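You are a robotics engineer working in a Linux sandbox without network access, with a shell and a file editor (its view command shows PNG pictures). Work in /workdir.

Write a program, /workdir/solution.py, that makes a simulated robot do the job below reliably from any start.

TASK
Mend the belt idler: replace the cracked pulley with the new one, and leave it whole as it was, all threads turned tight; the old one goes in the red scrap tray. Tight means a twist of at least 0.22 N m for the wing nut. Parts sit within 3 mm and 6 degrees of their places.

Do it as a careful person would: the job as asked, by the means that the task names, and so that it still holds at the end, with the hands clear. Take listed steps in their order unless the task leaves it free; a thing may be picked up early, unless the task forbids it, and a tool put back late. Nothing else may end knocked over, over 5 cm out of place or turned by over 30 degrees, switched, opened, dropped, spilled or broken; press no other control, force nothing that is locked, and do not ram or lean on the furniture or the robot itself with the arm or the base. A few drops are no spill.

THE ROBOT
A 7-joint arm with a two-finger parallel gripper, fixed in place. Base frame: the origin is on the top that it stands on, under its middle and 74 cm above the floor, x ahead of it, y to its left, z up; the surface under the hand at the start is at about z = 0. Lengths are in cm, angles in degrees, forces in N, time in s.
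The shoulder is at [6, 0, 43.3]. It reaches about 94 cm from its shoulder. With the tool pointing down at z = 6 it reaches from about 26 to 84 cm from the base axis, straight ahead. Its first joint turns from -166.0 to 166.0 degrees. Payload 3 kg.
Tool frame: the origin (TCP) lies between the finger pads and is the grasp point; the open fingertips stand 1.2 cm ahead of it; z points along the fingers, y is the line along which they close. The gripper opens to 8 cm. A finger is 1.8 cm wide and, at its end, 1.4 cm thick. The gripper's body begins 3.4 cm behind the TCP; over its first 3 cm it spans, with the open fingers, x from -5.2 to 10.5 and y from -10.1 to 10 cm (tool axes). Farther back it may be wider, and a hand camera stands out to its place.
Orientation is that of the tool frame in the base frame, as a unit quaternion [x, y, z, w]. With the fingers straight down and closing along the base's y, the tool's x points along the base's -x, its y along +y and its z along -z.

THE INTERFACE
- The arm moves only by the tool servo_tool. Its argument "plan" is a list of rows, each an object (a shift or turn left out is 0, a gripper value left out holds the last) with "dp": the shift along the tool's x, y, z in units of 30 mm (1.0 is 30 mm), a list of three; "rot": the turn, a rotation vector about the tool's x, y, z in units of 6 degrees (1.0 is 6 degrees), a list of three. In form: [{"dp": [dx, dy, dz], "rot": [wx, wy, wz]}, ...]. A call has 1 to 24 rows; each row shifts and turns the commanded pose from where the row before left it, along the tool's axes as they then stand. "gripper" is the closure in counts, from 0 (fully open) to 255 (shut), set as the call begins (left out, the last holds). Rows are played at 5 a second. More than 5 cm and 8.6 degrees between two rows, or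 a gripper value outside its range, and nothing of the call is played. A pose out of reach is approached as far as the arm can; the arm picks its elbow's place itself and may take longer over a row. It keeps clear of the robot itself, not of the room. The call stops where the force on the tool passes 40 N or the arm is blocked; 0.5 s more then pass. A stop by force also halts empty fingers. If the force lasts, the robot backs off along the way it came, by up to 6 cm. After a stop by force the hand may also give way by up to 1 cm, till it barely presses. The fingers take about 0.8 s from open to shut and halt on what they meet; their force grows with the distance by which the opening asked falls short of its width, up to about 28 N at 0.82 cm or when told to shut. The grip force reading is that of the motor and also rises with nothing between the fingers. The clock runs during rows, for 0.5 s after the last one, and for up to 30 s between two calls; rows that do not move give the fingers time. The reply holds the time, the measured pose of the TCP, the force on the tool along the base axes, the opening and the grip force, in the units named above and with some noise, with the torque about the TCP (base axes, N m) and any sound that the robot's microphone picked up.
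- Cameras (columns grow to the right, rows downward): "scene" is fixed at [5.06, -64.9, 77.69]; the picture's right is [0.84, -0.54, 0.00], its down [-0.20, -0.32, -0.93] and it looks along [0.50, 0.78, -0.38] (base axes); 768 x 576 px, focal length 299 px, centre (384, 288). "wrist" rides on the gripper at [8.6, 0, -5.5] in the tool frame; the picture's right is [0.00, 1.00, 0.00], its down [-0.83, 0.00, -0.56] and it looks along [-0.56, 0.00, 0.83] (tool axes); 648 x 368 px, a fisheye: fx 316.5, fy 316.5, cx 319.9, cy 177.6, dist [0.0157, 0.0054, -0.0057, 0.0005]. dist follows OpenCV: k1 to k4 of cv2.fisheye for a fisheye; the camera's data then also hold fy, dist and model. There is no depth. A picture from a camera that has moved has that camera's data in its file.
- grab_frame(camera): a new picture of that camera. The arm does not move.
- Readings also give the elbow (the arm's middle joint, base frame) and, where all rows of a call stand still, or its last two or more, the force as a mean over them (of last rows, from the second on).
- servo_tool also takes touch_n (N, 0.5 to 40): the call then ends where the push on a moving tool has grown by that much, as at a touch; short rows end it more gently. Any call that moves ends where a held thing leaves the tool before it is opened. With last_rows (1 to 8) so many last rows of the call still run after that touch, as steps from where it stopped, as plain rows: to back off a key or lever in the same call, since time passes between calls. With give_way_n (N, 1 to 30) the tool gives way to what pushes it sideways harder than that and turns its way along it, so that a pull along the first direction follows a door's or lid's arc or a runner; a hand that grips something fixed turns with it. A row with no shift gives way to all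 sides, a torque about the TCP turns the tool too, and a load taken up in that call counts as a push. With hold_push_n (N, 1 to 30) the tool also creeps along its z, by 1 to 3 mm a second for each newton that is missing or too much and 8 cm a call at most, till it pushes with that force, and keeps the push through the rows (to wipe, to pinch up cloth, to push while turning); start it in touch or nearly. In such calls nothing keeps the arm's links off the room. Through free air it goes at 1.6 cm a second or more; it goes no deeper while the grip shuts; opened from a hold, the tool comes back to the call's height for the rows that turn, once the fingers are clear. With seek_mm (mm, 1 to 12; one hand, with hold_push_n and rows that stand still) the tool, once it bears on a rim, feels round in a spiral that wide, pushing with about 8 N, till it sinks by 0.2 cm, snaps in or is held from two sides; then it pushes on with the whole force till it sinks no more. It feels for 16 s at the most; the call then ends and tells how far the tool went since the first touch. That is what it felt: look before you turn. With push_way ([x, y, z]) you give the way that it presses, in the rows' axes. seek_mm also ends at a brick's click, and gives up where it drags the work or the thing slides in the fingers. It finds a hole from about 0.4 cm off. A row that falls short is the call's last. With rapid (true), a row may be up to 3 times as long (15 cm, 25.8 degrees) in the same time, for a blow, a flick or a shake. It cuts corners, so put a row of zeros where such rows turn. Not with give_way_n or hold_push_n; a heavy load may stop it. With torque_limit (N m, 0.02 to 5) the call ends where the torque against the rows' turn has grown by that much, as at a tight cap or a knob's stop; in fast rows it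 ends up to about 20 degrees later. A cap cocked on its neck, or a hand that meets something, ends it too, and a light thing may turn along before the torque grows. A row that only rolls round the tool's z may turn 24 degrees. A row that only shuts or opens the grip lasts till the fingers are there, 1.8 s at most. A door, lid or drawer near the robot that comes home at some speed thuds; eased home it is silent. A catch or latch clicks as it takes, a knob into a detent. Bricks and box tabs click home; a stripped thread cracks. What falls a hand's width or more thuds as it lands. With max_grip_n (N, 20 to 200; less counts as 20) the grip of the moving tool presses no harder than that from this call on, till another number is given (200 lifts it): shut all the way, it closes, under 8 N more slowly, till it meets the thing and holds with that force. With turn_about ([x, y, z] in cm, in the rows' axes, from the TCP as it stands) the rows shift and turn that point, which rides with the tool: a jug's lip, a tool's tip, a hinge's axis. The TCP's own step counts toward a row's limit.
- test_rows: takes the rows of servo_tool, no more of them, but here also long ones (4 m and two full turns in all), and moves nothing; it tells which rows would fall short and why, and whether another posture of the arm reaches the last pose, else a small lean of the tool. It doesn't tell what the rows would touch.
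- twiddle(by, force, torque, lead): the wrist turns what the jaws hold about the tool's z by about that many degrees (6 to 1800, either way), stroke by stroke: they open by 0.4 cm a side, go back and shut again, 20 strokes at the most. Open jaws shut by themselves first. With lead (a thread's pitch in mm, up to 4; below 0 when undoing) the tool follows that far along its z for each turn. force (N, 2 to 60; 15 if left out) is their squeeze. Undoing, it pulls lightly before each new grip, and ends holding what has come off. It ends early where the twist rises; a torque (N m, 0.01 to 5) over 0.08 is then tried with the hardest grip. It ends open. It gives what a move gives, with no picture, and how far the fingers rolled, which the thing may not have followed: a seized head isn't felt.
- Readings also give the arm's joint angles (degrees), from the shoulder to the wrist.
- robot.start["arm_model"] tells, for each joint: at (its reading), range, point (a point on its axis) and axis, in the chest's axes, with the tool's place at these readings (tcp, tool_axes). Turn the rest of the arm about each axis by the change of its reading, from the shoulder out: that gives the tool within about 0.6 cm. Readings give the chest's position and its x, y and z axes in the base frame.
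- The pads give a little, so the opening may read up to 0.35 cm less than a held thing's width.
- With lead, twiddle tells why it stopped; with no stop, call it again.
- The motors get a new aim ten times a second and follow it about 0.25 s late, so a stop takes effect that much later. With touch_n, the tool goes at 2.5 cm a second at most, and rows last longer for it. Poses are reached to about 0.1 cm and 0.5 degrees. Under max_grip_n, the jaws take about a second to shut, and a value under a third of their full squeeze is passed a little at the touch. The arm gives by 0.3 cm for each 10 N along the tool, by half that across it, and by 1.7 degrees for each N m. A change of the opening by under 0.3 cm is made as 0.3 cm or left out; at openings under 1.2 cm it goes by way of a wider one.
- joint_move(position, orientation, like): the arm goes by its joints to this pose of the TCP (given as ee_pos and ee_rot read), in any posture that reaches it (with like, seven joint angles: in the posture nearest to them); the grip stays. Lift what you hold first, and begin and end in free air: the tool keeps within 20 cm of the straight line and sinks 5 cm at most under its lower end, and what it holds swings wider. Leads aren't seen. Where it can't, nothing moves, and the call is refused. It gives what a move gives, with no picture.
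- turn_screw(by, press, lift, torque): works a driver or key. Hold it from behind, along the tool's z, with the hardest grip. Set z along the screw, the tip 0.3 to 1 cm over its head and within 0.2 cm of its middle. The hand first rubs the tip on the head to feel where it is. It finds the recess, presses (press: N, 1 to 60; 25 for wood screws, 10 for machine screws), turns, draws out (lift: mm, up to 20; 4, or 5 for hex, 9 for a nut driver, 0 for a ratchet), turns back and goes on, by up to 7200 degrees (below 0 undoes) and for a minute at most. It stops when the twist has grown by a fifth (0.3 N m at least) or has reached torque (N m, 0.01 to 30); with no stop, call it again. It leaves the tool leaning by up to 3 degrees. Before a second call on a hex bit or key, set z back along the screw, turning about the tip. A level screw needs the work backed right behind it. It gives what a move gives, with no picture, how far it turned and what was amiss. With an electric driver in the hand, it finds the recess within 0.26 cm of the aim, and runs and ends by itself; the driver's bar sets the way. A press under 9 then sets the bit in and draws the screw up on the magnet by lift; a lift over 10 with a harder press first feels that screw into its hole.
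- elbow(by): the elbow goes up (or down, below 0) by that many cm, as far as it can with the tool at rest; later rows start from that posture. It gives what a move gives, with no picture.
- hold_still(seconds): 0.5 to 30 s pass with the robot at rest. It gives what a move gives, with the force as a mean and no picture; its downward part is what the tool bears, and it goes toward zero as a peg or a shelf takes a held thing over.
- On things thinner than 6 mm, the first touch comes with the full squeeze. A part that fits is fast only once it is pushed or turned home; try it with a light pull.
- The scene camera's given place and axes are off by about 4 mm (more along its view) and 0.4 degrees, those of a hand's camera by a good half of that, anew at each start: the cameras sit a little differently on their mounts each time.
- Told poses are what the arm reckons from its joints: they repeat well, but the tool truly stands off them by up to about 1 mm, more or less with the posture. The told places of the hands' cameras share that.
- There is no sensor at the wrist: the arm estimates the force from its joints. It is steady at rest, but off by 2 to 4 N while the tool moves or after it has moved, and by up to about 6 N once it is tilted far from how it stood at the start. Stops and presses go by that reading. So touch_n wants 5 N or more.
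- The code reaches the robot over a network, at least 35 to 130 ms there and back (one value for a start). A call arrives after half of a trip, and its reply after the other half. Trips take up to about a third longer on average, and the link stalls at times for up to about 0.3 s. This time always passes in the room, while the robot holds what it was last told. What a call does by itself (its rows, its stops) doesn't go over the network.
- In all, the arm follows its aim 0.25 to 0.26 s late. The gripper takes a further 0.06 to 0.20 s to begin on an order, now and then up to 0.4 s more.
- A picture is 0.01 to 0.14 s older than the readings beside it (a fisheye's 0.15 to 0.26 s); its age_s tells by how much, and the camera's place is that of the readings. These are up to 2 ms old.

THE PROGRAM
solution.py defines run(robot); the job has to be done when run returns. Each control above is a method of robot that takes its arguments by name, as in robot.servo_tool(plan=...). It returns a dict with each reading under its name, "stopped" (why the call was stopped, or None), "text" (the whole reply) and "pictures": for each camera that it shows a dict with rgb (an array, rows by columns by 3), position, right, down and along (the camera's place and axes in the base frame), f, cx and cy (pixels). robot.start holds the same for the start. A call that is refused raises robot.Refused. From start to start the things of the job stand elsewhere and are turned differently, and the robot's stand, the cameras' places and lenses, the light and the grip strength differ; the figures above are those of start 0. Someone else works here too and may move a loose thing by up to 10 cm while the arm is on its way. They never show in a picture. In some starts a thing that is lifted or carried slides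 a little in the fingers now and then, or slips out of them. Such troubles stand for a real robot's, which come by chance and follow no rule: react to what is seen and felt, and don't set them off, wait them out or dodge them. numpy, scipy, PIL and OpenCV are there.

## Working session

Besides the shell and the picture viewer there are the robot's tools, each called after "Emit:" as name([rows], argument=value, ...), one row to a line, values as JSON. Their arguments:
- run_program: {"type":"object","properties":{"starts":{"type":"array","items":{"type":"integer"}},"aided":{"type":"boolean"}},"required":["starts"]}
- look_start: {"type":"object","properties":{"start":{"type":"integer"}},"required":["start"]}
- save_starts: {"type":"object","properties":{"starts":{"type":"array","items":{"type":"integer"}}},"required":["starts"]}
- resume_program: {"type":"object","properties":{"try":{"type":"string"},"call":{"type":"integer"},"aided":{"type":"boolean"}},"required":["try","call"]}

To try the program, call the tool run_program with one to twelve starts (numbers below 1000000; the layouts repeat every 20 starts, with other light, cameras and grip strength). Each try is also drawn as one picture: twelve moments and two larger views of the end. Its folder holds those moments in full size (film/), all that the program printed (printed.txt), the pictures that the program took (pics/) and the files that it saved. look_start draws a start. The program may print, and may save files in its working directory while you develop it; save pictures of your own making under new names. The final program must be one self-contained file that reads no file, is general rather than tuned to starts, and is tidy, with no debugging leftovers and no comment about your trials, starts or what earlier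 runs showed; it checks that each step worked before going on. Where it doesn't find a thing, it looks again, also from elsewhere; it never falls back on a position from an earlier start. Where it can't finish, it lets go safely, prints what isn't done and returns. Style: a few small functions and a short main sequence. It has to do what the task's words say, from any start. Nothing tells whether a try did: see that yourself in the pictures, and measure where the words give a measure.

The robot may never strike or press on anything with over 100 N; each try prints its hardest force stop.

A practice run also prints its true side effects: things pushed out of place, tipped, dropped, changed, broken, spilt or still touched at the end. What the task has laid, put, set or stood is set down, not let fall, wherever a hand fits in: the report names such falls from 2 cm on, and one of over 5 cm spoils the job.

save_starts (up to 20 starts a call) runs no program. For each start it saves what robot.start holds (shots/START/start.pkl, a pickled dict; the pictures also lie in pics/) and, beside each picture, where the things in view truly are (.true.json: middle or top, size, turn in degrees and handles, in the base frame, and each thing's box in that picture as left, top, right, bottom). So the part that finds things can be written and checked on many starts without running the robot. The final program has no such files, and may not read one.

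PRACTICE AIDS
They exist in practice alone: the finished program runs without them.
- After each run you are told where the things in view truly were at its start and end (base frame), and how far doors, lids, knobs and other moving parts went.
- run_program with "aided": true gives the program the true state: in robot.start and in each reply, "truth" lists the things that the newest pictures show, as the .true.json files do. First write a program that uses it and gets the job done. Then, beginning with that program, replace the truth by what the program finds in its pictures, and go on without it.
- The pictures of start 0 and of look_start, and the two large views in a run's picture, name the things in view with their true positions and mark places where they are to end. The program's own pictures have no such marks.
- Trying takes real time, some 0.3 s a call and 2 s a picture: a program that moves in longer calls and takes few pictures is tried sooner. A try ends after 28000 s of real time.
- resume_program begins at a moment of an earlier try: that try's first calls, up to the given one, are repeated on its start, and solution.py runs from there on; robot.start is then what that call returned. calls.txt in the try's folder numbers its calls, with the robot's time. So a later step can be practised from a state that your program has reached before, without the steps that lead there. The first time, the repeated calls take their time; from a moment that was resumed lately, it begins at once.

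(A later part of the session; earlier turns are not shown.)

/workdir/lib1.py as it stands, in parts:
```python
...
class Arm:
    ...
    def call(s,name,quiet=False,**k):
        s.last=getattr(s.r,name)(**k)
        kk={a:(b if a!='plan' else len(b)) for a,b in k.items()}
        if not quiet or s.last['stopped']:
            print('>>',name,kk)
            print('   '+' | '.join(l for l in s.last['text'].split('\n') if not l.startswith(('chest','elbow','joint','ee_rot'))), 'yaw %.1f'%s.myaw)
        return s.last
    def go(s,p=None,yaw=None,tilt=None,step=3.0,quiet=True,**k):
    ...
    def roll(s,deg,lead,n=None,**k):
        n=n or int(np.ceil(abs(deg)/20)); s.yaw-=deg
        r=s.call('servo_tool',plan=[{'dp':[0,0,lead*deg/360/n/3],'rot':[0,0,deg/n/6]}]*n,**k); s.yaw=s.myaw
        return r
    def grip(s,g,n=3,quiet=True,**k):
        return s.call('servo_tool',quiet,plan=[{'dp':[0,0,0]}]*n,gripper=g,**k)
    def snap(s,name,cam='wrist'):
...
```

```bash
cd /workdir && cat > pr2.sh <<'E'
#!/bin/bash
sed -e 's/contact_force: [^|]*| mean/mean/; s/time_s/t/; s/ee_pos/p/; s/contact_force/F/; s/grasp_force/gf/; s/opening/op/; s/servo_tool/st/; s/the force on the tool changed.*tool got/TOUCH/; s/ \[\]$//; s/\[.*(.wing nut/[nut/' $1 | sed -e ':a;N;$!ba;s/\n   t:/ t:/g' | cut -c1-${2:-260}
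E
grep -v truth runs/011_start0/log.txt | cut -c1-330; grep truth runs/011_start0/log.txt | sed 's/\[.*wing nut//'
```

```text
>> servo_tool {'plan': 9, 'torque_limit': 0.15}
   time_s: 289.5 | ee_pos: [56.56, 21.0, 9.65] | contact_force: [1.5, -3.2, 0.7] | torque: [0.31, 0.09, 0.0] | opening: 4.27 | grasp_force: 27.8 yaw -22.3
>> servo_tool {'plan': 4, 'gripper': 255}
   time_s: 299.4 | ee_pos: [56.53, 21.0, 9.63] | contact_force: [1.0, 0.1, 0.2] | mean force: [0.47, 0.4, -0.2] | torque: [0.13, 0.24, -0.04] | opening: 4.27 | grasp_force: 28.4 yaw 157.6
>> servo_tool {'plan': 9, 'torque_limit': 0.15}
   time_s: 301.1 | ee_pos: [56.55, 21.03, 9.63] | contact_force: [-0.1, -1.9, -0.2] | torque: [0.31, 0.01, -0.07] | opening: 4.27 | grasp_force: 28.2 | stopped in row 3: the torque grew by the amount asked; the commanded pose is now the measured one yaw 106.6
>> servo_tool {'plan': 4, 'gripper': 255}
   time_s: 302.6 | ee_pos: [56.55, 21.03, 9.63] | contact_force: [-0.1, -1.8, -0.4] | mean force: [-0.08, -1.84, -0.35] | torque: [0.31, 0.02, -0.08] | opening: 4.27 | grasp_force: 28.0 yaw 106.6
>> servo_tool {'plan': 4}
   time_s: 304.0 | ee_pos: [56.55, 21.03, 9.63] | contact_force: [1.0, -1.2, 0.2] | mean force: [0.91, -1.15, 0.21] | torque: [0.47, 0.18, 0.08] | opening: 4.27 | grasp_force: 28.1 yaw 104.0
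>> servo_tool {'plan': 4}
   time_s: 305.5 | ee_pos: [56.56, 21.03, 9.63] | contact_force: [1.4, -1.4, -0.4] | mean force: [1.36, -1.27, -0.29] | torque: [0.25, 0.21, 0.04] | opening: 4.27 | grasp_force: 28.3 yaw 100.9
>> servo_tool {'plan': 4}
   time_s: 307.0 | ee_pos: [56.56, 21.03, 9.63] | contact_force: [1.6, -0.7, 1.0] | mean force: [1.46, -0.9, 1.02] | torque: [0.11, 0.24, -0.05] | opening: 4.27 | grasp_force: 27.8 yaw 98.0
>> servo_tool {'plan': 4}
   time_s: 308.6 | ee_pos: [56.56, 21.03, 9.63] | contact_force: [-1.0, 0.1, 0.3] | mean force: [-0.94, -0.02, 0.29] | torque: [0.09, -0.08, 0.01] | opening: 4.27 | grasp_force: 28.2 yaw 94.9
>> servo_tool {'plan': 4}
   time_s: 310.1 | ee_pos: [56.56, 21.03, 9.63] | contact_force: [0.2, -0.9, -0.5] | mean force: [0.11, -0.81, -0.43] | torque: [0.3, 0.13, 0.07] | opening: 4.27 | grasp_force: 27.8 yaw 91.9
>> servo_tool {'plan': 4}
   time_s: 311.6 | ee_pos: [56.56, 21.03, 9.63] | contact_force: [-0.7, -1.6, 0.2] | mean force: [-0.54, -1.8, 0.36] | torque: [0.24, 0.01, 0.02] | opening: 4.27 | grasp_force: 28.3 yaw 88.9
>> servo_tool {'plan': 4}
   time_s: 313.1 | ee_pos: [56.56, 21.03, 9.63] | contact_force: [0.6, -2.9, -0.8] | mean force: [0.64, -2.67, -0.73] | torque: [0.31, 0.13, 0.14] | opening: 4.27 | grasp_force: 27.5 yaw 85.9
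>> servo_tool {'plan': 4}
   time_s: 314.6 | ee_pos: [56.56, 21.03, 9.63] | contact_force: [1.1, -1.4, 0.6] | mean force: [0.98, -1.23, 0.5] | torque: [0.3, 0.19, 0.14] | opening: 4.27 | grasp_force: 28.8 yaw 82.9
>> servo_tool {'plan': 4}
   time_s: 316.1 | ee_pos: [56.56, 21.03, 9.63] | contact_force: [0.4, -1.5, 0.7] | mean force: [0.41, -1.54, 0.58] | torque: [0.28, 0.15, 0.05] | opening: 4.27 | grasp_force: 28.2 yaw 79.8
>> servo_tool {'plan': 4}
   time_s: 317.7 | ee_pos: [56.56, 21.03, 9.63] | contact_force: [0.0, -0.8, 0.5] | mean force: [0.16, -0.88, 0.69] | torque: [0.14, 0.05, 0.05] | opening: 4.27 | grasp_force: 28.1 yaw 76.8
>> servo_tool {'plan': 4}
   time_s: 319.2 | ee_pos: [56.57, 21.03, 9.63] | contact_force: [-1.8, -1.0, 1.7] | mean force: [-1.7, -0.73, 1.64] | torque: [0.13, -0.13, 0.07] | opening: 4.27 | grasp_force: 28.3 yaw 73.7
>> servo_tool {'plan': 4}
   time_s: 320.7 | ee_pos: [56.57, 21.03, 9.63] | contact_force: [0.7, -1.6, 0.9] | mean force: [0.67, -1.54, 1.0] | torque: [0.29, 0.09, -0.08] | opening: 4.27 | grasp_force: 28.3 yaw 70.9
   truth u0 ', [56.5, 21.0, 9.1], 69.0, 0, [7.9, 10.2])]
   truth u1 ', [56.5, 21.0, 9.0], 17.0, 0, [7.9, 10.2])]
   truth v0 ', [56.5, 21.0, 9.0], 15.0, 0, [7.9, 10.2])]
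   truth v1 ', [56.5, 21.0, 9.0], 12.0, 0, [7.9, 10.2])]
   truth v2 ', [56.5, 21.0, 9.0], 9.0, 0, [7.9, 10.2])]
   truth v3 ', [56.5, 21.0, 9.0], 6.0, 0, [7.9, 10.2])]
   truth v4 ', [56.5, 21.0, 9.0], 3.0, 0, [7.9, 10.2])]
   truth v5 ', [56.5, 21.0, 9.0], 0.0, 0, [7.9, 10.2])]
   truth v6 ', [56.5, 21.0, 9.0], -3.0, 0, [7.9, 10.2])]
   truth v7 ', [56.5, 21.0, 9.0], -6.0, 0, [7.9, 10.2])]
   truth v8 ', [56.5, 21.0, 9.0], -9.0, 0, [7.9, 10.2])]
   truth v9 ', [56.5, 21.0, 9.0], -12.0, 0, [7.9, 10.2])]
   truth v10 ', [56.5, 21.0, 9.0], -16.0, 0, [7.9, 10.2])]
   truth v11 ', [56.5, 21.0, 9.0], -18.0, 0, [7.9, 10.2])]
```

```bash
cd /workdir && cp lib1.py solution.py && sed -i 's/,t.get(.yaw.),t.get(.tilt.))/,t.get("yaw"),t.get("tilt"),t.get("foot_top_z"))/' solution.py && cp solution.py lib1.py && cat >> solution.py <<'E'
def run(robot):
    a=Arm(robot,157); S=np.array([56.5,21,0]); Z=np.array([0,0,1.]); z=9.62
    for i in range(16):
        if i: a.grip(255,4,quiet=False)
        r=a.roll(180,.125,n=18,torque_limit=0.35); z-=.0625
        a.snap('u%d'%i)
        if r['stopped']: break
        a.grip(70,2); a.go(S+z*Z,a.yaw+180)
    a.grip(255,4,quiet=False)
    for i in range(12):
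        r=a.call('servo_tool',plan=[{'rot':[0,0,.5]}]+[{'dp':[0,0,0]}]*3); a.snap('v%d'%i)
        if abs(r['torque'][2])>.9: break
E
```

```text
(no output)
```

Emit:
resume_program(try="runs/010_start0", call=177, aided=true)

```text
start 0: the program ran to its end; ended at 392 s after 60 calls; force stops 0; side effects: id nut is still touched; picture: runs/012_start0/film.png
truly, at the start (base frame, cm): new pulley middle [32.0, 9.5, 1.3], turned -173.0 degrees; spacer collar middle [56.5, 21.0, 6.6], turned 0.0 degrees; wing nut middle [56.5, 21.0, 8.4], turned 0.0 degrees; cracked pulley middle [56.5, 21.0, 4.7], turned 0.0 degrees; red scrap tray top [76.4, 12.1, 0.4], turned -24.0 degrees; leaflet middle [48.1, 53.8, 13.3], turned -5.0 degrees; scrap tray middle [76.4, 12.1, 1.8], turned -24.0 degrees
truly, at the end (base frame, cm): new pulley middle [56.5, 21.0, 4.7], turned -173.0 degrees; spacer collar middle [56.4, 21.0, 6.6], turned -41.0 degrees; wing nut middle [56.5, 21.0, 8.7], turned 29.0 degrees; cracked pulley middle [76.4, 12.2, 1.7], turned 0.0 degrees; red scrap tray top [76.4, 12.1, 0.4], turned -24.0 degrees; scrap tray middle [76.4, 12.1, 1.8], turned -24.0 degrees; leaflet middle [48.1, 53.8, 13.3], turned -5.0 degrees; ribbon reel middle [37.0, -11.0, 0.9], turned -9.0 degrees
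```

```bash
cd /workdir && sed -i 's/\\\[\.\*(\.wing nut/\\[(.*wing nut/' pr2.sh; bash pr2.sh runs/012_start0/log.txt 300
```

```text
>> st {'plan': 18, 'torque_limit': 0.35} t: 290.9 | p: [56.57, 21.0, 9.66] | F: [3.6, -2.5, -1.7] | torque: [0.34, 0.25, 0.17] | op: 4.27 | gf: 28.1 yaw -22.3
   truth u0 [nut', [56.5, 21.0, 9.1], 68.0, 0, [7.9, 10.2])]
>> st {'plan': 4, 'gripper': 255} t: 300.1 | p: [56.48, 21.01, 9.72] | mean force: [1.11, -0.38, -0.58] | torque: [0.14, 0.09, -0.01] | op: 4.27 | gf: 28.0 yaw 157.7
>> st {'plan': 18, 'torque_limit': 0.35} t: 304.7 | p: [56.63, 20.98, 9.68] | F: [2.5, -2.1, -1.3] | torque: [0.2, 0.08, 0.05] | op: 4.27 | gf: 28.2 yaw -22.4
   truth u1 [nut', [56.5, 21.0, 9.0], -112.0, 0, [7.8, 10.1])]
>> st {'plan': 4, 'gripper': 255} t: 314.2 | p: [56.51, 21.01, 9.47] | mean force: [1.03, -2.16, 0.06] | torque: [0.16, 0.21, 0.08] | op: 4.27 | gf: 28.0 yaw 157.6
>> st {'plan': 18, 'torque_limit': 0.35} t: 318.4 | p: [56.61, 21.0, 9.42] | F: [1.3, -1.8, 0.8] | torque: [0.08, -0.08, 0.0] | op: 4.27 | gf: 28.1 yaw -22.7
   truth u2 [nut', [56.5, 21.0, 8.9], 68.0, 0, [7.8, 10.1])]
>> st {'plan': 4, 'gripper': 255} t: 327.2 | p: [56.52, 21.01, 9.45] | mean force: [-0.55, -1.83, -0.41] | torque: [0.2, -0.04, 0.23] | op: 4.27 | gf: 28.2 yaw 157.3
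>> st {'plan': 18, 'torque_limit': 0.35} t: 331.4 | p: [56.61, 21.01, 9.42] | F: [2.4, -1.5, -0.3] | torque: [0.47, 0.04, -0.12] | op: 4.27 | gf: 28.6 yaw -22.8
   truth u3 [nut', [56.5, 21.0, 8.9], -112.0, 0, [7.7, 10.0])]
>> st {'plan': 4, 'gripper': 255} t: 339.7 | p: [56.44, 21.05, 9.46] | mean force: [0.49, -1.46, 1.1] | torque: [0.26, 0.19, 0.0] | op: 4.27 | gf: 28.1 yaw 157.2
>> st {'plan': 18, 'torque_limit': 0.35} t: 344.3 | p: [56.66, 20.99, 9.43] | F: [3.4, -1.6, 0.8] | torque: [0.26, -0.15, 0.03] | op: 4.27 | gf: 28.7 yaw -23.0
   truth u4 [nut', [56.5, 21.0, 8.8], 67.0, 0, [7.7, 10.0])]
>> st {'plan': 4, 'gripper': 255} t: 354.2 | p: [56.31, 21.09, 9.45] | mean force: [2.95, -1.45, 0.03] | torque: [0.48, 0.26, 0.0] | op: 4.27 | gf: 27.8 yaw 157.3
>> st {'plan': 18, 'torque_limit': 0.35} t: 358.8 | p: [56.74, 20.95, 9.46] | F: [11.1, -0.8, -0.2] | torque: [0.31, -0.07, 0.07] | op: 4.27 | gf: 28.2 yaw -22.7
   truth u5 [nut', [56.5, 21.0, 8.7], -113.0, 0, [7.6, 9.9])]
>> st {'plan': 4, 'gripper': 255} t: 368.8 | p: [56.06, 21.22, 9.24] | mean force: [1.45, -0.34, 2.07] | torque: [0.46, 0.11, 0.05] | op: 4.27 | gf: 28.1 yaw 157.5
>> st {'plan': 18, 'torque_limit': 0.35} t: 372.6 | p: [56.22, 20.72, 9.26] | F: [1.3, -0.9, -0.4] | torque: [0.18, 0.09, -0.07] | op: 1.61 | gf: 28.4 | stopped in row 12: the held thing left the tool; the commanded pose is now the measured one yaw 41.2
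   truth u6 [nut', [56.5, 21.0, 8.7], 64.0, 0, [7.5, 9.8])]
>> st {'plan': 4, 'gripper': 255} t: 374.1 | p: [56.22, 20.72, 9.26] | mean force: [1.37, -0.98, -0.6] | torque: [0.18, 0.1, -0.07] | op: 1.61 | gf: 28.1 yaw 41.2
>> st {'plan': 4} t: 375.5 | p: [56.2, 20.73, 9.26] | mean force: [-1.37, -1.39, 0.62] | torque: [0.39, -0.08, 0.15] | op: 1.61 | gf: 28.2 yaw 38.2
   truth v0 [nut', [56.5, 21.0, 8.7], 61.0, 0, [7.5, 9.8])]
>> st {'plan': 4} t: 377.0 | p: [56.19, 20.75, 9.26] | mean force: [-0.2, -1.42, -1.08] | torque: [0.45, 0.19, -0.03] | op: 1.61 | gf: 28.1 yaw 35.2
   truth v1 [nut', [56.5, 21.0, 8.7], 58.0, 0, [7.5, 9.8])]
>> st {'plan': 4} t: 378.5 | p: [56.18, 20.77, 9.26] | mean force: [-0.3, -1.4, -1.2] | torque: [0.39, 0.12, 0.07] | op: 1.61 | gf: 28.4 yaw 32.3
   truth v2 [nut', [56.5, 21.0, 8.7], 55.0, 0, [7.5, 9.8])]
>> st {'plan': 4} t: 380.1 | p: [56.17, 20.78, 9.23] | mean force: [-1.56, -0.85, 1.97] | torque: [0.45, 0.19, 0.06] | op: 1.61 | gf: 28.1 yaw 29.4
   truth v3 [nut', [56.5, 21.0, 8.7], 53.0, 0, [7.5, 9.8])]
>> st {'plan': 4} t: 381.6 | p: [56.16, 20.81, 9.23] | mean force: [-2.96, 0.51, 1.24] | torque: [0.52, -0.01, 0.11] | op: 1.61 | gf: 28.2 yaw 26.2
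   truth v4 [nut', [56.5, 21.0, 8.7], 49.0, 0, [7.5, 9.8])]
>> st {'plan': 4} t: 383.1 | p: [56.15, 20.82, 9.23] | mean force: [0.62, 2.14, 1.9] | torque: [0.37, 0.15, 0.19] | op: 1.61 | gf: 27.8 yaw 23.4
   truth v5 [nut', [56.5, 21.0, 8.7], 47.0, 0, [7.5, 9.8])]
>> st {'plan': 4} t: 384.6 | p: [56.14, 20.84, 9.23] | mean force: [0.12, 0.93, 1.54] | torque: [0.46, 0.1, 0.11] | op: 1.61 | gf: 27.7 yaw 20.4
   truth v6 [nut', [56.5, 21.0, 8.7], 44.0, 0, [7.5, 9.8])]
>> st {'plan': 4} t: 386.2 | p: [56.13, 20.86, 9.23] | mean force: [-1.56, 3.45, -0.47] | torque: [0.33, 0.08, 0.19] | op: 1.61 | gf: 28.0 yaw 17.2
   truth v7 [nut', [56.5, 21.0, 8.7], 40.0, 0, [7.5, 9.8])]
>> st {'plan': 4} t: 387.7 | p: [56.12, 20.88, 9.23] | mean force: [-1.8, 3.07, 0.97] | torque: [0.4, 0.07, 0.06] | op: 1.61 | gf: 27.7 yaw 14.4
   truth v8 [nut', [56.5, 21.0, 8.7], 38.0, 0, [7.5, 9.8])]
>> st {'plan': 4} t: 389.2 | p: [56.1, 20.9, 9.25] | mean force: [-2.41, 2.08, 1.46] | torque: [0.38, 0.07, 0.13] | op: 1.61 | gf: 27.3 yaw 11.6
   truth v9 [nut', [56.5, 21.0, 8.7], 35.0, 0, [7.5, 9.8])]
>> st {'plan': 4} t: 390.8 | p: [56.1, 20.93, 9.25] | mean force: [-3.42, 1.17, 0.29] | torque: [0.45, -0.01, 0.06] | op: 1.61 | gf: 28.3 yaw 8.4
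   truth v10 [nut', [56.5, 21.0, 8.7], 31.0, 0, [7.5, 9.8])]
>> st {'plan': 4} t: 392.3 | p: [56.09, 20.95, 9.25] | mean force: [-2.99, 3.4, 0.75] | torque: [0.27, 0.05, 0.06] | op: 1.61 | gf: 27.7 yaw 5.4
   truth v11 [nut', [56.5, 21.0, 8.7], 29.0, 0, [7.5, 9.8])]
```

```bash
cd /workdir && cat > lib2.py <<'E'
import numpy as np, cv2, pickle
from scipy.spatial.transform import Rotation as Rot
import builtins
def print(*a):
    with open('log.txt','a') as f: builtins.print(*a,file=f)
def facing(yaw, tilt=0):
    return Rot.from_euler('ZY', [yaw, 180 + tilt], degrees=True)
Z=np.array([0,0,1.])
class Arm:
    def __init__(s, robot, yaw=0):
        s.r=robot; s.last=robot.start; s.yaw=yaw; s.tilt=0; s.sync()
    @property
    def p(s): return np.array(s.last['ee_pos'],float)
    @property
    def R(s): return Rot.from_quat(s.last['ee_rot'])
    @property
    def myaw(s):
        y=s.R.apply([0,1,0]); a=np.degrees(np.arctan2(-y[0],y[1])); return s.yaw+(a-s.yaw+180)%360-180
    def sync(s): s.aim,s.aimR,s.yaw=s.p,s.R,s.myaw
    def call(s,name,quiet=False,**k):
        s.last=getattr(s.r,name)(**k)
        kk={a:(b if a!='plan' else len(b)) for a,b in k.items()}
        if not quiet or s.last['stopped']:
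            print('>>',name,kk)
            print('   '+' | '.join(l for l in s.last['text'].split('\n') if not l.startswith(('chest','elbow','joint','ee_rot'))), 'yaw %.1f'%s.myaw,'E',(s.p-s.aim).round(2),(s.R*s.aimR.inv()).as_rotvec(degrees=True).round(1))
        if s.last['stopped'] or name!='servo_tool' or 'hold_push_n' in k: s.sync()
        return s.last
    def go(s,p=None,yaw=None,tilt=None,step=3.0,turn=7.5,quiet=True,**k):
        p0,R0=s.aim,s.aimR; y0=s.yaw
        p=p0 if p is None else np.array(p,float); yaw=s.yaw if yaw is None else yaw; tilt=s.tilt if tilt is None else tilt
        n=max(1,int(np.ceil(max(np.linalg.norm(p-p0)/step,np.hypot(yaw-y0,tilt-s.tilt)/turn))))
        rows=[]
        for i in range(1,n+1):
            R1=facing(y0+(yaw-y0)*i/n,s.tilt+(tilt-s.tilt)*i/n)
            rows.append({'dp':(R0.inv().apply(p-p0)/n/3).tolist(),'rot':((R0.inv()*R1).as_rotvec(degrees=True)/6).tolist()}); R0=R1
        s.yaw,s.tilt,s.aim,s.aimR=yaw,tilt,p,R0
        for i in range(0,n,24):
            r=s.call('servo_tool',quiet,plan=rows[i:i+24],**k)
            if r['stopped']: break
        return r
    def settle(s,p,yaw=None):
        s.go(p,yaw); E=[]
        for i in range(5):
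            e=np.array(p)-s.p; E.append(np.round(e,2).tolist())
            if np.hypot(*e[:2])<0.03: break
            s.go(s.aim+.7*e)
        print('settle',E)
    def dz(s,d,step=.15,**k): return s.go(s.aim+d*Z,step=step,quiet=False,**k)
    def roll(s,deg,lead,turn=20,quiet=False,**k):
        n=int(np.ceil(abs(deg)/turn)); s.yaw-=deg; s.aim=s.aim+s.aimR.apply(Z)*lead*deg/360; s.aimR=s.aimR*Rot.from_rotvec(Z*deg,degrees=True)
        return s.call('servo_tool',quiet,plan=[{'dp':[0,0,lead*deg/360/n/3],'rot':[0,0,deg/n/6]}]*n,**k)
    def grip(s,g,n=3,quiet=True,**k):
        return s.call('servo_tool',quiet,plan=[{'dp':[0,0,0]}]*n,gripper=g,**k)
    def snap(s,name,cam='wrist'):
        r=s.r.grab_frame(camera=cam)
        pic=r['pictures'][cam]
        cv2.imwrite(f'{name}.png',pic['rgb'][...,::-1])
        pickle.dump(dict(pic=pic,p=s.p,q=s.R.as_quat(),truth=r.get('truth')),open(f'{name}.pkl','wb'))
        s.T={t['name']:t for t in r.get('truth') or []}
        print('   truth',name,[(t['name'][:9],t.get('centre'),t.get('yaw'),t.get('tilt'),t.get('foot_top_z')) for t in s.T.values() if t['name'] in ('wing nut','spacer collar','new pulley')])
        return pic
E
cp lib2.py solution.py && cat >> solution.py <<'E'
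def run(robot):
    a=Arm(robot,157); S=np.array([56.5,21,0]); a.go(S+9.62*Z)
    for i in range(16):
        if i: a.grip(255,4,quiet=False)
        r=a.roll(180,.125,turn=10,torque_limit=0.35)
        a.snap('u%d'%i)
        if r['stopped']: break
        a.grip(70,3); a.roll(-180,0)
    a.grip(255,4,quiet=False)
    for i in range(12):
        r=a.roll(3,0,quiet=True); r=a.grip(255,quiet=False); a.snap('v%d'%i)
        if abs(r['torque'][2])>1.2: break
E
```

```text
(no output)
```

Emit:
resume_program(try="runs/010_start0", call=177, aided=true)

```text
start 0: the program ran to its end; ended at 384 s after 70 calls; force stops 0; side effects: id nut is still touched; picture: runs/013_start0/film.png
truly, at the start (base frame, cm): new pulley middle [32.0, 9.5, 1.3], turned -173.0 degrees; spacer collar middle [56.5, 21.0, 6.6], turned 0.0 degrees; wing nut middle [56.5, 21.0, 8.4], turned 0.0 degrees; cracked pulley middle [56.5, 21.0, 4.7], turned 0.0 degrees; red scrap tray top [76.4, 12.1, 0.4], turned -24.0 degrees; leaflet middle [48.1, 53.8, 13.3], turned -5.0 degrees; scrap tray middle [76.4, 12.1, 1.8], turned -24.0 degrees
truly, at the end (base frame, cm): new pulley middle [56.5, 21.0, 4.7], turned -173.0 degrees; spacer collar middle [56.4, 21.0, 6.6], turned -41.0 degrees; wing nut middle [56.5, 21.0, 8.7], turned 95.0 degrees; cracked pulley middle [76.4, 12.2, 1.7], turned 0.0 degrees; red scrap tray top [76.4, 12.1, 0.4], turned -24.0 degrees; scrap tray middle [76.4, 12.1, 1.8], turned -24.0 degrees; leaflet middle [48.1, 53.8, 13.3], turned -5.0 degrees; ribbon reel middle [37.0, -11.0, 0.9], turned -9.0 degrees
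```

```bash
cd /workdir && bash pr2.sh runs/013_start0/log.txt 300
```

```text
>> st {'plan': 18, 'torque_limit': 0.35} t: 291.7 | p: [56.57, 21.0, 9.66] | F: [3.9, -3.2, -0.1] | torque: [0.19, 0.46, 0.05] | op: 4.27 | gf: 27.5 yaw -22.4 E [0.07 0.   0.1 ] [0.2 0.2 0.1]
   truth u0 [nut', [56.5, 21.0, 9.1], 68.0, 0, [7.9, 10.2])]
>> st {'plan': 9} t: 295.8 | p: [56.51, 21.06, 9.64] | F: [-0.4, -1.5, 0.0] | torque: [0.38, 0.03, 0.04] | op: 5.76 | gf: 0.0 yaw 157.9 E [0.01 0.06 0.08] [0.1 0.4 0.3]
>> st {'plan': 4, 'gripper': 255} t: 298.0 | p: [56.52, 21.03, 9.62] | mean force: [-0.5, -1.64, 0.75] | torque: [0.41, 0.06, 0.12] | op: 4.27 | gf: 28.2 yaw 157.7 E [0.02 0.03 0.06] [0.1 0.4 0.2]
>> st {'plan': 18, 'torque_limit': 0.35} t: 302.3 | p: [56.59, 20.99, 9.61] | F: [2.0, -1.1, 0.8] | torque: [0.19, -0.1, -0.09] | op: 4.27 | gf: 28.2 yaw -22.6 E [ 0.09 -0.01  0.12] [ 0.3  0.2 -0.1]
   truth u1 [nut', [56.5, 21.0, 9.0], -112.0, 0, [7.8, 10.1])]
>> st {'plan': 9} t: 306.2 | p: [56.47, 21.05, 9.68] | F: [0.7, -1.5, 0.2] | torque: [0.29, 0.08, 0.01] | op: 5.76 | gf: 0.0 yaw 158.2 E [-0.03  0.05  0.19] [0.1 0.3 0.7]
>> st {'plan': 4, 'gripper': 255} t: 308.0 | p: [56.47, 21.03, 9.64] | mean force: [0.93, -0.12, 1.97] | torque: [0.14, 0.2, 0.02] | op: 4.27 | gf: 27.9 yaw 157.6 E [-0.03  0.03  0.15] [0.1 0.4 0.1]
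>> st {'plan': 18, 'torque_limit': 0.35} t: 312.9 | p: [56.65, 20.97, 9.59] | F: [4.6, -2.9, 0.3] | torque: [0.33, 0.13, 0.11] | op: 4.27 | gf: 28.1 yaw -22.8 E [ 0.15 -0.03  0.16] [ 0.2  0.1 -0.4]
   truth u2 [nut', [56.5, 21.0, 8.9], 67.0, 0, [7.8, 10.1])]
>> st {'plan': 9} t: 317.5 | p: [56.5, 21.03, 9.62] | F: [-0.1, -2.6, 0.1] | torque: [0.44, 0.0, -0.04] | op: 5.76 | gf: 0.0 yaw 158.0 E [0.   0.03 0.19] [-0.2  0.2  0.5]
>> st {'plan': 4, 'gripper': 255} t: 319.1 | p: [56.49, 21.03, 9.62] | mean force: [-0.27, -2.39, 0.29] | torque: [0.41, -0.03, -0.04] | op: 4.27 | gf: 28.0 yaw 157.7 E [-0.01  0.03  0.19] [-0.2  0.3  0.2]
>> st {'plan': 18, 'torque_limit': 0.35} t: 325.4 | p: [56.63, 20.97, 9.59] | F: [6.6, -1.3, 1.8] | torque: [0.2, 0.1, 0.07] | op: 4.27 | gf: 28.4 yaw -22.8 E [ 0.13 -0.03  0.22] [ 0.2 -0.  -0.4]
   truth u3 [nut', [56.5, 21.0, 8.9], -113.0, 0, [7.7, 10.0])]
>> st {'plan': 9} t: 329.7 | p: [56.44, 20.99, 9.66] | F: [-0.5, -0.6, 0.2] | torque: [0.26, 0.03, 0.11] | op: 5.76 | gf: 0.1 yaw 158.0 E [-0.06 -0.01  0.29] [-0.1  0.2  0.5]
>> st {'plan': 4, 'gripper': 255} t: 331.3 | p: [56.44, 21.03, 9.61] | mean force: [0.18, -1.33, 0.81] | torque: [0.41, 0.11, 0.12] | op: 4.27 | gf: 27.8 yaw 157.9 E [-0.06  0.03  0.24] [-0.1  0.2  0.3]
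>> st {'plan': 18, 'torque_limit': 0.35} t: 335.5 | p: [56.66, 20.99, 9.6] | F: [6.9, 0.2, 0.3] | torque: [0.2, 0.17, -0.13] | op: 4.27 | gf: 28.1 yaw -22.8 E [ 0.16 -0.01  0.29] [ 0.2 -0.  -0.4]
   truth u4 [nut', [56.5, 21.0, 8.8], 66.0, 0, [7.7, 10.0])]
>> st {'plan': 9} t: 339.9 | p: [56.46, 20.94, 9.64] | F: [-0.3, -0.2, -0.7] | torque: [0.09, 0.11, 0.05] | op: 5.76 | gf: 0.1 yaw 158.0 E [-0.04 -0.06  0.33] [ 0.1 -0.   0.5]
>> st {'plan': 4, 'gripper': 255} t: 341.5 | p: [56.5, 21.01, 9.63] | mean force: [-0.23, -1.79, -0.4] | torque: [0.3, 0.08, 0.01] | op: 4.27 | gf: 27.7 yaw 157.6 E [0.   0.01 0.32] [ 0.1 -0.   0.1]
>> st {'plan': 18, 'torque_limit': 0.35} t: 346.1 | p: [56.63, 21.0, 9.61] | F: [3.7, -3.9, -1.6] | torque: [0.34, -0.02, -0.03] | op: 4.27 | gf: 27.0 yaw -22.8 E [0.13 0.   0.37] [ 0.2 -0.  -0.4]
   truth u5 [nut', [56.5, 21.0, 8.7], -115.0, 0, [7.6, 9.9])]
>> st {'plan': 9} t: 350.6 | p: [56.44, 21.02, 9.59] | F: [0.4, 0.3, -0.4] | torque: [0.13, 0.11, -0.02] | op: 5.76 | gf: 0.0 yaw 158.3 E [-0.06  0.02  0.35] [0.2 0.1 0.8]
>> st {'plan': 4, 'gripper': 255} t: 352.4 | p: [56.48, 21.04, 9.69] | mean force: [-0.43, -0.56, -0.15] | torque: [0.13, -0.08, -0.13] | op: 4.27 | gf: 27.5 yaw 157.6 E [-0.02  0.04  0.45] [0.2 0.1 0.1]
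>> st {'plan': 18, 'torque_limit': 0.35} t: 356.9 | p: [56.62, 21.07, 9.62] | F: [0.7, -0.6, 1.2] | torque: [0.27, -0.06, -0.03] | op: 4.27 | gf: 28.4 | stopped in row 12: the torque grew by the amount asked; the commanded pose is now the measured one yaw 43.7 E [0.12 0.07 0.44] [ 0.1 -0.1 66.2]
   truth u6 [nut', [56.5, 21.0, 8.7], 131.0, 0, [7.6, 9.9])]
>> st {'plan': 4, 'gripper': 255} t: 358.4 | p: [56.62, 21.07, 9.62] | mean force: [0.3, -1.1, 1.3] | torque: [0.27, -0.06, -0.04] | op: 4.27 | gf: 27.8 yaw 43.7 E [0. 0. 0.] [0. 0. 0.]
>> st {'plan': 3, 'gripper': 255} t: 360.4 | p: [56.63, 21.07, 9.62] | mean force: [1.62, -1.78, 0.92] | torque: [0.25, 0.13, 0.0] | op: 4.27 | gf: 27.7 yaw 40.5 E [0.01 0.   0.  ] [-0.  -0.  -0.2]
   truth v0 [nut', [56.5, 21.0, 8.7], 128.0, 0, [7.6, 9.9])]
>> st {'plan': 3, 'gripper': 255} t: 362.5 | p: [56.63, 21.07, 9.61] | mean force: [-1.3, -1.37, -0.14] | torque: [0.26, -0.05, 0.02] | op: 4.27 | gf: 27.1 yaw 37.7 E [ 0.01  0.   -0.01] [-0. -0.  0.]
   truth v1 [nut', [56.5, 21.0, 8.7], 125.0, 0, [7.5, 9.9])]
>> st {'plan': 3, 'gripper': 255} t: 364.7 | p: [56.63, 21.06, 9.61] | mean force: [-0.17, -1.55, 0.1] | torque: [0.38, 0.17, 0.1] | op: 4.27 | gf: 28.1 yaw 34.7 E [ 0.01 -0.01 -0.01] [-0. -0.  0.]
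   truth v2 [nut', [56.5, 21.0, 8.7], 122.0, 0, [7.5, 9.8])]
>> st {'plan': 3, 'gripper': 255} t: 366.8 | p: [56.64, 21.06, 9.61] | mean force: [0.03, -2.05, 0.39] | torque: [0.5, 0.03, 0.07] | op: 4.27 | gf: 27.8 yaw 31.6 E [ 0.02 -0.01 -0.01] [ 0.  -0.1 -0.1]
   truth v3 [nut', [56.5, 21.0, 8.7], 119.0, 0, [7.5, 9.8])]
>> st {'plan': 3, 'gripper': 255} t: 368.9 | p: [56.64, 21.06, 9.61] | mean force: [1.78, -0.62, -0.23] | torque: [0.11, 0.2, 0.1] | op: 4.27 | gf: 27.7 yaw 28.8 E [ 0.02 -0.01 -0.01] [0.1 0.  0.1]
   truth v4 [nut', [56.5, 21.0, 8.7], 117.0, 0, [7.5, 9.8])]
>> st {'plan': 3, 'gripper': 255} t: 371.0 | p: [56.64, 21.05, 9.61] | mean force: [-0.09, -1.27, -0.27] | torque: [0.3, 0.05, 0.03] | op: 4.27 | gf: 28.0 yaw 25.7 E [ 0.02 -0.02 -0.01] [ 0.1  0.  -0. ]
   truth v5 [nut', [56.5, 21.0, 8.7], 113.0, 0, [7.5, 9.8])]
>> st {'plan': 3, 'gripper': 255} t: 373.2 | p: [56.64, 21.05, 9.61] | mean force: [-0.28, -0.25, -0.77] | torque: [0.3, 0.1, 0.07] | op: 4.27 | gf: 27.8 yaw 22.6 E [ 0.02 -0.02 -0.01] [ 0.1 -0.  -0.1]
   truth v6 [nut', [56.5, 21.0, 8.7], 110.0, 0, [7.5, 9.8])]
>> st {'plan': 3, 'gripper': 255} t: 375.3 | p: [56.64, 21.05, 9.61] | mean force: [-0.94, -2.86, 0.03] | torque: [0.4, -0.1, 0.04] | op: 4.27 | gf: 27.7 yaw 19.5 E [ 0.02 -0.02 -0.01] [ 0.1 -0.  -0.2]
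   truth v7 [nut', [56.5, 21.0, 8.7], 107.0, 0, [7.5, 9.8])]
>> st {'plan': 3, 'gripper': 255} t: 377.4 | p: [56.65, 21.04, 9.61] | mean force: [-0.27, -1.23, -1.03] | torque: [0.35, 0.0, -0.05] | op: 4.27 | gf: 27.7 yaw 16.7 E [ 0.03 -0.03 -0.01] [ 0.1 -0.1 -0. ]
   truth v8 [nut', [56.5, 21.0, 8.7], 105.0, 0, [7.5, 9.8])]
>> st {'plan': 3, 'gripper': 255} t: 379.6 | p: [56.65, 21.04, 9.61] | mean force: [-0.62, -1.3, 1.1] | torque: [0.28, -0.08, -0.02] | op: 4.27 | gf: 27.4 yaw 13.8 E [ 0.03 -0.03 -0.01] [ 0.1 -0.   0.1]
   truth v9 [nut', [56.5, 21.0, 8.7], 102.0, 0, [7.5, 9.8])]
>> st {'plan': 3, 'gripper': 255} t: 381.7 | p: [56.65, 21.03, 9.61] | mean force: [-0.02, -2.66, 0.15] | torque: [0.32, 0.05, -0.03] | op: 4.27 | gf: 28.0 yaw 10.6 E [ 0.03 -0.04 -0.01] [ 0.1 -0.1 -0.1]
   truth v10 [nut', [56.5, 21.0, 8.7], 98.0, 0, [7.5, 9.8])]
>> st {'plan': 3, 'gripper': 255} t: 383.8 | p: [56.65, 21.03, 9.61] | mean force: [-0.79, -1.36, 0.9] | torque: [0.27, 0.05, 0.2] | op: 4.27 | gf: 27.4 yaw 7.6 E [ 0.03 -0.04 -0.01] [ 0.1 -0.1 -0.1]
   truth v11 [nut', [56.5, 21.0, 8.7], 95.0, 0, [7.5, 9.8])]
```

```bash
cd /workdir && cp lib2.py solution.py && cat >> solution.py <<'E'
def run(robot):
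    a=Arm(robot); S=np.array([56.5,21,0]); a.go(S+16*Z,150,quiet=False)
    print('A plain 18')
    for i in range(4): a.roll(180,.125,turn=10); a.roll(-180,-.125,turn=10)
    print('B plain 9')
    for i in range(4): a.roll(180,.125); a.roll(-180,-.125)
    print('C dz')
    for i in range(8): a.dz(.06)
    print('D grip')
    for i in range(8): a.dz(.06,gripper=70*(i%2))
    print('E tl')
    for i in range(8): a.dz(.06,torque_limit=1)
    print('F moves')
    for i in range(6): a.go(S+[10,-10,20],60,quiet=False); a.go(S+16*Z,150,quiet=False)
E
```

```text
(no output)
```

Emit:
run_program(starts=[0], aided=true)

```text
start 0: the program ran to its end; ended at 116 s after 53 calls; force stops 0; side effects: none; picture: runs/014_start0/film.png
truly, at the start (base frame, cm): new pulley middle [32.0, 9.5, 1.3], turned -173.0 degrees; spacer collar middle [56.5, 21.0, 6.6], turned 0.0 degrees; wing nut middle [56.5, 21.0, 8.4], turned 0.0 degrees; cracked pulley middle [56.5, 21.0, 4.7], turned 0.0 degrees; red scrap tray top [76.4, 12.1, 0.4], turned -24.0 degrees; leaflet middle [48.1, 53.8, 13.3], turned -5.0 degrees; scrap tray middle [76.4, 12.1, 1.8], turned -24.0 degrees
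truly, at the end (base frame, cm): new pulley middle [32.0, 9.5, 1.3], turned -173.0 degrees; spacer collar middle [56.5, 21.0, 6.6], turned 0.0 degrees; wing nut middle [56.5, 21.0, 8.4], turned 0.0 degrees; cracked pulley middle [56.5, 21.0, 4.7], turned 0.0 degrees; red scrap tray top [76.4, 12.1, 0.4], turned -24.0 degrees; scrap tray middle [76.4, 12.1, 1.8], turned -24.0 degrees; leaflet middle [48.1, 53.8, 13.3], turned -5.0 degrees; ribbon reel middle [37.0, -11.0, 0.9], turned -9.0 degrees
```

```bash
cd /workdir && bash pr2.sh runs/014_start0/log.txt 300 | sed 's/| F:[^|]*|//; s/op:.*gf: [0-9.]*//'
```

```text
>> st {'plan': 20} t: 4.6 | p: [56.47, 21.04, 15.94]  torque: [0.16, -0.23, 0.0] |  yaw 150.0 E [-0.03  0.04 -0.06] [-0.1  0.4 -0. ]
A plain 18
>> st {'plan': 18} t: 8.8 | p: [56.43, 21.05, 15.92]  torque: [0.24, 0.17, -0.02] |  yaw -30.3 E [-0.07  0.05 -0.02] [-0.  -0.  -0.3]
>> st {'plan': 18} t: 13.0 | p: [56.42, 21.05, 15.94]  torque: [0.27, 0.19, 0.06] |  yaw 149.9 E [-0.08  0.05  0.06] [-0.1 -0.1 -0.1]
>> st {'plan': 18} t: 17.2 | p: [56.46, 21.07, 15.94]  torque: [0.25, 0.2, -0.06] |  yaw -30.3 E [-0.04  0.07  0.13] [-0.  -0.1 -0.3]
>> st {'plan': 18} t: 21.4 | p: [56.43, 21.06, 15.89]  torque: [0.27, 0.05, -0.02] |  yaw 150.0 E [-0.07  0.06  0.14] [-0.  -0.1 -0. ]
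>> st {'plan': 18} t: 25.6 | p: [56.45, 21.03, 15.91]  torque: [0.27, 0.07, 0.02] |  yaw -30.4 E [-0.05  0.03  0.22] [ 0.1 -0.  -0.4]
>> st {'plan': 18} t: 29.8 | p: [56.41, 20.97, 15.87]  torque: [0.15, 0.22, 0.1] |  yaw 150.1 E [-0.09 -0.03  0.24] [0.1 0.2 0.1]
>> st {'plan': 18} t: 34.0 | p: [56.44, 20.98, 15.92]  torque: [0.25, 0.08, -0.14] |  yaw -30.3 E [-0.06 -0.02  0.36] [-0.1 -0.2 -0.3]
>> st {'plan': 18} t: 38.2 | p: [56.42, 21.0, 15.92]  torque: [0.2, 0.14, -0.01] |  yaw 149.9 E [-0.08  0.    0.42] [-0.  -0.1 -0.1]
B plain 9
>> st {'plan': 9} t: 40.6 | p: [56.43, 20.97, 15.84]  torque: [0.49, 0.07, 0.02] |  yaw -30.7 E [-0.07 -0.03  0.4 ] [ 0.3 -0.1 -0.7]
>> st {'plan': 9} t: 43.0 | p: [56.44, 21.1, 15.76]  torque: [0.29, 0.1, 0.02] |  yaw 150.3 E [-0.06  0.1   0.38] [0.2 0.2 0.3]
>> st {'plan': 9} t: 45.4 | p: [56.48, 21.06, 15.68]  torque: [0.24, 0.23, -0.02] |  yaw -30.5 E [-0.02  0.06  0.37] [ 0.3 -0.2 -0.5]
>> st {'plan': 9} t: 47.8 | p: [56.42, 21.02, 15.53]  torque: [0.34, -0.09, -0.09] |  yaw 150.3 E [-0.08  0.02  0.28] [-0.1 -0.2  0.3]
>> st {'plan': 9} t: 50.2 | p: [56.48, 20.98, 15.47]  torque: [0.23, 0.08, 0.12] |  yaw -30.6 E [-0.02 -0.02  0.28] [-0.1  0.  -0.6]
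>> st {'plan': 9} t: 52.6 | p: [56.49, 21.04, 15.42]  torque: [0.16, 0.23, -0.08] |  yaw 150.5 E [-0.01  0.04  0.29] [-0.1  0.1  0.5]
>> st {'plan': 9} t: 55.0 | p: [56.45, 21.01, 15.33]  torque: [0.17, 0.39, -0.08] |  yaw -30.7 E [-0.05  0.01  0.27] [ 0.1  0.2 -0.7]
>> st {'plan': 9} t: 57.4 | p: [56.49, 21.05, 15.23]  torque: [0.22, 0.06, -0.06] |  yaw 150.5 E [-0.01  0.05  0.23] [-0.2  0.1  0.5]
C dz
>> st {'plan': 1} t: 58.2 | p: [56.47, 21.05, 15.22]  torque: [0.24, 0.11, -0.08] |  yaw 149.9 E [-0.03  0.05  0.16] [-0.2  0.1 -0.1]
>> st {'plan': 1} t: 59.0 | p: [56.47, 21.07, 15.33]  torque: [-0.01, 0.12, -0.11] |  yaw 149.9 E [-0.03  0.07  0.21] [-0.2  0.1 -0.1]
>> st {'plan': 1} t: 59.8 | p: [56.47, 21.03, 15.41]  torque: [0.05, -0.02, -0.1] |  yaw 149.9 E [-0.03  0.03  0.23] [-0.2  0.1 -0.1]
>> st {'plan': 1} t: 60.6 | p: [56.47, 21.03, 15.4]  torque: [0.05, -0.01, -0.1] |  yaw 149.9 E [-0.03  0.03  0.16] [-0.2  0.1 -0.1]
>> st {'plan': 1} t: 61.4 | p: [56.46, 21.04, 15.51]  torque: [0.2, 0.03, -0.07] |  yaw 149.9 E [-0.04  0.04  0.21] [-0.2  0.1 -0.1]
>> st {'plan': 1} t: 62.2 | p: [56.47, 21.04, 15.51]  torque: [0.21, 0.02, -0.07] |  yaw 149.9 E [-0.03  0.04  0.15] [-0.2  0.1 -0.1]
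>> st {'plan': 1} t: 63.0 | p: [56.46, 21.04, 15.59]  torque: [0.21, 0.08, -0.05] |  yaw 149.9 E [-0.04  0.04  0.17] [-0.2  0.1 -0.1]
>> st {'plan': 1} t: 63.9 | p: [56.48, 21.04, 15.69]  torque: [0.33, 0.16, -0.1] |  yaw 149.9 E [-0.02  0.04  0.21] [-0.2  0.1 -0.1]
D grip
>> st {'plan': 1, 'gripper': 0} t: 64.7 | p: [56.49, 21.04, 15.69]  torque: [0.32, 0.16, -0.1] |  yaw 149.9 E [-0.01  0.04  0.15] [-0.2  0.1 -0.1]
>> st {'plan': 1, 'gripper': 70} t: 65.8 | p: [56.47, 21.03, 15.75]  torque: [0.29, 0.04, -0.11] |  yaw 149.9 E [-0.03  0.03  0.15] [-0.2  0.1 -0.1]
>> st {'plan': 1, 'gripper': 0} t: 67.0 | p: [56.49, 21.04, 15.88]  torque: [0.3, -0.02, -0.05] |  yaw 149.9 E [-0.01  0.04  0.22] [-0.2  0.1 -0.1]
>> st {'plan': 1, 'gripper': 70} t: 68.2 | p: [56.49, 21.04, 15.87]  torque: [0.3, -0.02, -0.05] |  yaw 149.9 E [-0.01  0.04  0.15] [-0.2  0.1 -0.1]
>> st {'plan': 1, 'gripper': 0} t: 69.5 | p: [56.48, 21.05, 15.97]  torque: [0.23, 0.03, -0.03] |  yaw 149.9 E [-0.02  0.05  0.19] [-0.2  0.1 -0.1]
>> st {'plan': 1, 'gripper': 70} t: 70.7 | p: [56.48, 21.02, 16.05]  torque: [0.43, -0.09, 0.0] |  yaw 149.9 E [-0.02  0.02  0.21] [-0.2  0.1 -0.1]
>> st {'plan': 1, 'gripper': 0} t: 71.9 | p: [56.48, 21.02, 16.05]  torque: [0.43, -0.09, 0.0] |  yaw 149.9 E [-0.02  0.02  0.15] [-0.2  0.1 -0.1]
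>> st {'plan': 1, 'gripper': 70} t: 72.9 | p: [56.47, 21.05, 16.14]  torque: [0.32, -0.01, 0.04] |  yaw 149.9 E [-0.03  0.05  0.18] [-0.2  0.1 -0.1]
E tl
>> st {'plan': 1, 'torque_limit': 1} t: 73.7 | p: [56.48, 21.04, 16.26]  torque: [0.3, -0.06, 0.16] |  yaw 149.9 E [-0.02  0.04  0.24] [-0.2  0.1 -0.1]
>> st {'plan': 1, 'torque_limit': 1} t: 74.5 | p: [56.48, 21.03, 16.24]  torque: [0.3, -0.06, 0.16] |  yaw 149.9 E [-0.02  0.03  0.16] [-0.2  0.1 -0.1]
>> st {'plan': 1, 'torque_limit': 1} t: 75.3 | p: [56.47, 21.05, 16.34]  torque: [0.32, 0.08, 0.08] |  yaw 149.9 E [-0.03  0.05  0.2 ] [-0.2  0.1 -0.1]
>> st {'plan': 1, 'torque_limit': 1} t: 76.1 | p: [56.47, 21.05, 16.33]  torque: [0.32, 0.07, 0.09] |  yaw 149.9 E [-0.03  0.05  0.13] [-0.2  0.1 -0.1]
>> st {'plan': 1, 'torque_limit': 1} t: 76.9 | p: [56.48, 21.02, 16.45]  torque: [0.23, 0.13, 0.07] |  yaw 149.9 E [-0.02  0.02  0.19] [-0.2  0.1 -0.1]
>> st {'plan': 1, 'torque_limit': 1} t: 77.7 | p: [56.45, 21.04, 16.54]  torque: [0.31, 0.12, 0.13] |  yaw 149.9 E [-0.05  0.04  0.22] [-0.2  0.1 -0.1]
>> st {'plan': 1, 'torque_limit': 1} t: 78.6 | p: [56.45, 21.04, 16.53]  torque: [0.31, 0.12, 0.13] |  yaw 149.9 E [-0.05  0.04  0.15] [-0.2  0.1 -0.1]
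>> st {'plan': 1, 'torque_limit': 1} t: 79.4 | p: [56.46, 21.05, 16.63]  torque: [0.25, 0.01, 0.05] |  yaw 149.9 E [-0.04  0.05  0.19] [-0.2  0.1 -0.1]
F moves
>> st {'plan': 12} t: 82.4 | p: [66.41, 11.0, 20.27]  torque: [0.09, -0.06, 0.11] |  yaw 59.7 E [-0.09  0.    0.27] [-0.1  0.1 -0.3]
>> st {'plan': 12} t: 85.4 | p: [56.38, 21.06, 16.26]  torque: [0.32, 0.13, -0.03] |  yaw 149.7 E [-0.12  0.06  0.26] [-0.2  0.1 -0.3]
>> st {'plan': 12} t: 88.4 | p: [66.4, 11.07, 20.24]  torque: [0.2, 0.04, -0.09] |  yaw 59.9 E [-0.1   0.07  0.24] [-0.1 -0.1 -0.1]
>> st {'plan': 12} t: 91.5 | p: [56.42, 20.98, 16.32]  torque: [0.33, 0.18, -0.14] |  yaw 150.0 E [-0.08 -0.02  0.32] [ 0.2 -0.2 -0. ]
>> st {'plan': 12} t: 94.5 | p: [66.43, 11.01, 20.27]  torque: [0.05, 0.04, -0.01] |  yaw 60.0 E [-0.07  0.01  0.27] [0.1 0.1 0. ]
>> st {'plan': 12} t: 97.5 | p: [56.44, 20.99, 16.23]  torque: [0.17, 0.14, 0.03] |  yaw 150.1 E [-0.06 -0.01  0.23] [-0.2  0.2  0.1]
>> st {'plan': 12} t: 100.5 | p: [66.38, 10.99, 20.25]  torque: [0.24, 0.21, 0.06] |  yaw 59.9 E [-0.12 -0.01  0.25] [-0.   0.  -0.1]
>> st {'plan': 12} t: 103.5 | p: [56.46, 21.05, 16.21]  torque: [0.3, 0.1, -0.05] |  yaw 149.7 E [-0.04  0.05  0.21] [-0.3 -0.1 -0.3]
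>> st {'plan': 12} t: 106.5 | p: [66.4, 10.99, 20.25]  torque: [0.3, -0.02, 0.03] |  yaw 59.9 E [-0.1  -0.01  0.25] [-0.1  0.1 -0.1]
>> st {'plan': 12} t: 109.5 | p: [56.44, 21.04, 16.2]  torque: [0.4, 0.18, -0.05] |  yaw 150.0 E [-0.06  0.04  0.2 ] [-0.  -0.1 -0. ]
>> st {'plan': 12} t: 112.5 | p: [66.41, 10.97, 20.24]  torque: [0.18, -0.08, 0.02] |  yaw 59.7 E [-0.09 -0.03  0.24] [ 0.1  0.2 -0.3]
>> st {'plan': 12} t: 115.5 | p: [56.47, 21.03, 16.28]  torque: [0.16, 0.1, -0.01] |  yaw 149.9 E [-0.03  0.03  0.28] [ 0.1  0.2 -0.1]
```

```bash
cd /workdir && cp lib2.py solution.py && cat >> solution.py <<'E'
def run(robot):
    a=Arm(robot,157); S=np.array([56.5,21,0]); a.go(S+9.62*Z)
    for i in range(10):
        if i: a.grip(255,4)
        r=a.roll(180,.125)
        a.grip(70,3); a.roll(-180,0,quiet=True)
    a.grip(255,4,quiet=False); a.snap('u')
    for j in range(4):
      for i in range(18):
        r=a.roll(10,0,quiet=True); r=a.grip(255,quiet=False); a.snap('v%d'%i)
        if abs(r['torque'][2])>.3: return
      a.grip(70,3); a.roll(-180,-.125,quiet=True); a.grip(255,4)
E
```

```text
(no output)
```

Emit:
resume_program(try="runs/010_start0", call=177, aided=true)

```text
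start 0: the program ran to its end; ended at 494 s after 198 calls; force stops 0; side effects: id nut is still touched; picture: runs/015_start0/film.png
truly, at the start (base frame, cm): new pulley middle [32.0, 9.5, 1.3], turned -173.0 degrees; spacer collar middle [56.5, 21.0, 6.6], turned 0.0 degrees; wing nut middle [56.5, 21.0, 8.4], turned 0.0 degrees; cracked pulley middle [56.5, 21.0, 4.7], turned 0.0 degrees; red scrap tray top [76.4, 12.1, 0.4], turned -24.0 degrees; leaflet middle [48.1, 53.8, 13.3], turned -5.0 degrees; scrap tray middle [76.4, 12.1, 1.8], turned -24.0 degrees
truly, at the end (base frame, cm): new pulley middle [56.5, 21.0, 4.7], turned -173.0 degrees; spacer collar middle [56.4, 21.0, 6.6], turned -42.0 degrees; wing nut middle [56.5, 21.0, 8.4], turned -125.0 degrees; cracked pulley middle [76.4, 12.2, 1.7], turned 0.0 degrees; red scrap tray top [76.4, 12.1, 0.4], turned -24.0 degrees; scrap tray middle [76.4, 12.1, 1.8], turned -24.0 degrees; leaflet middle [48.1, 53.8, 13.3], turned -5.0 degrees; ribbon reel middle [37.0, -11.0, 0.9], turned -9.0 degrees
```

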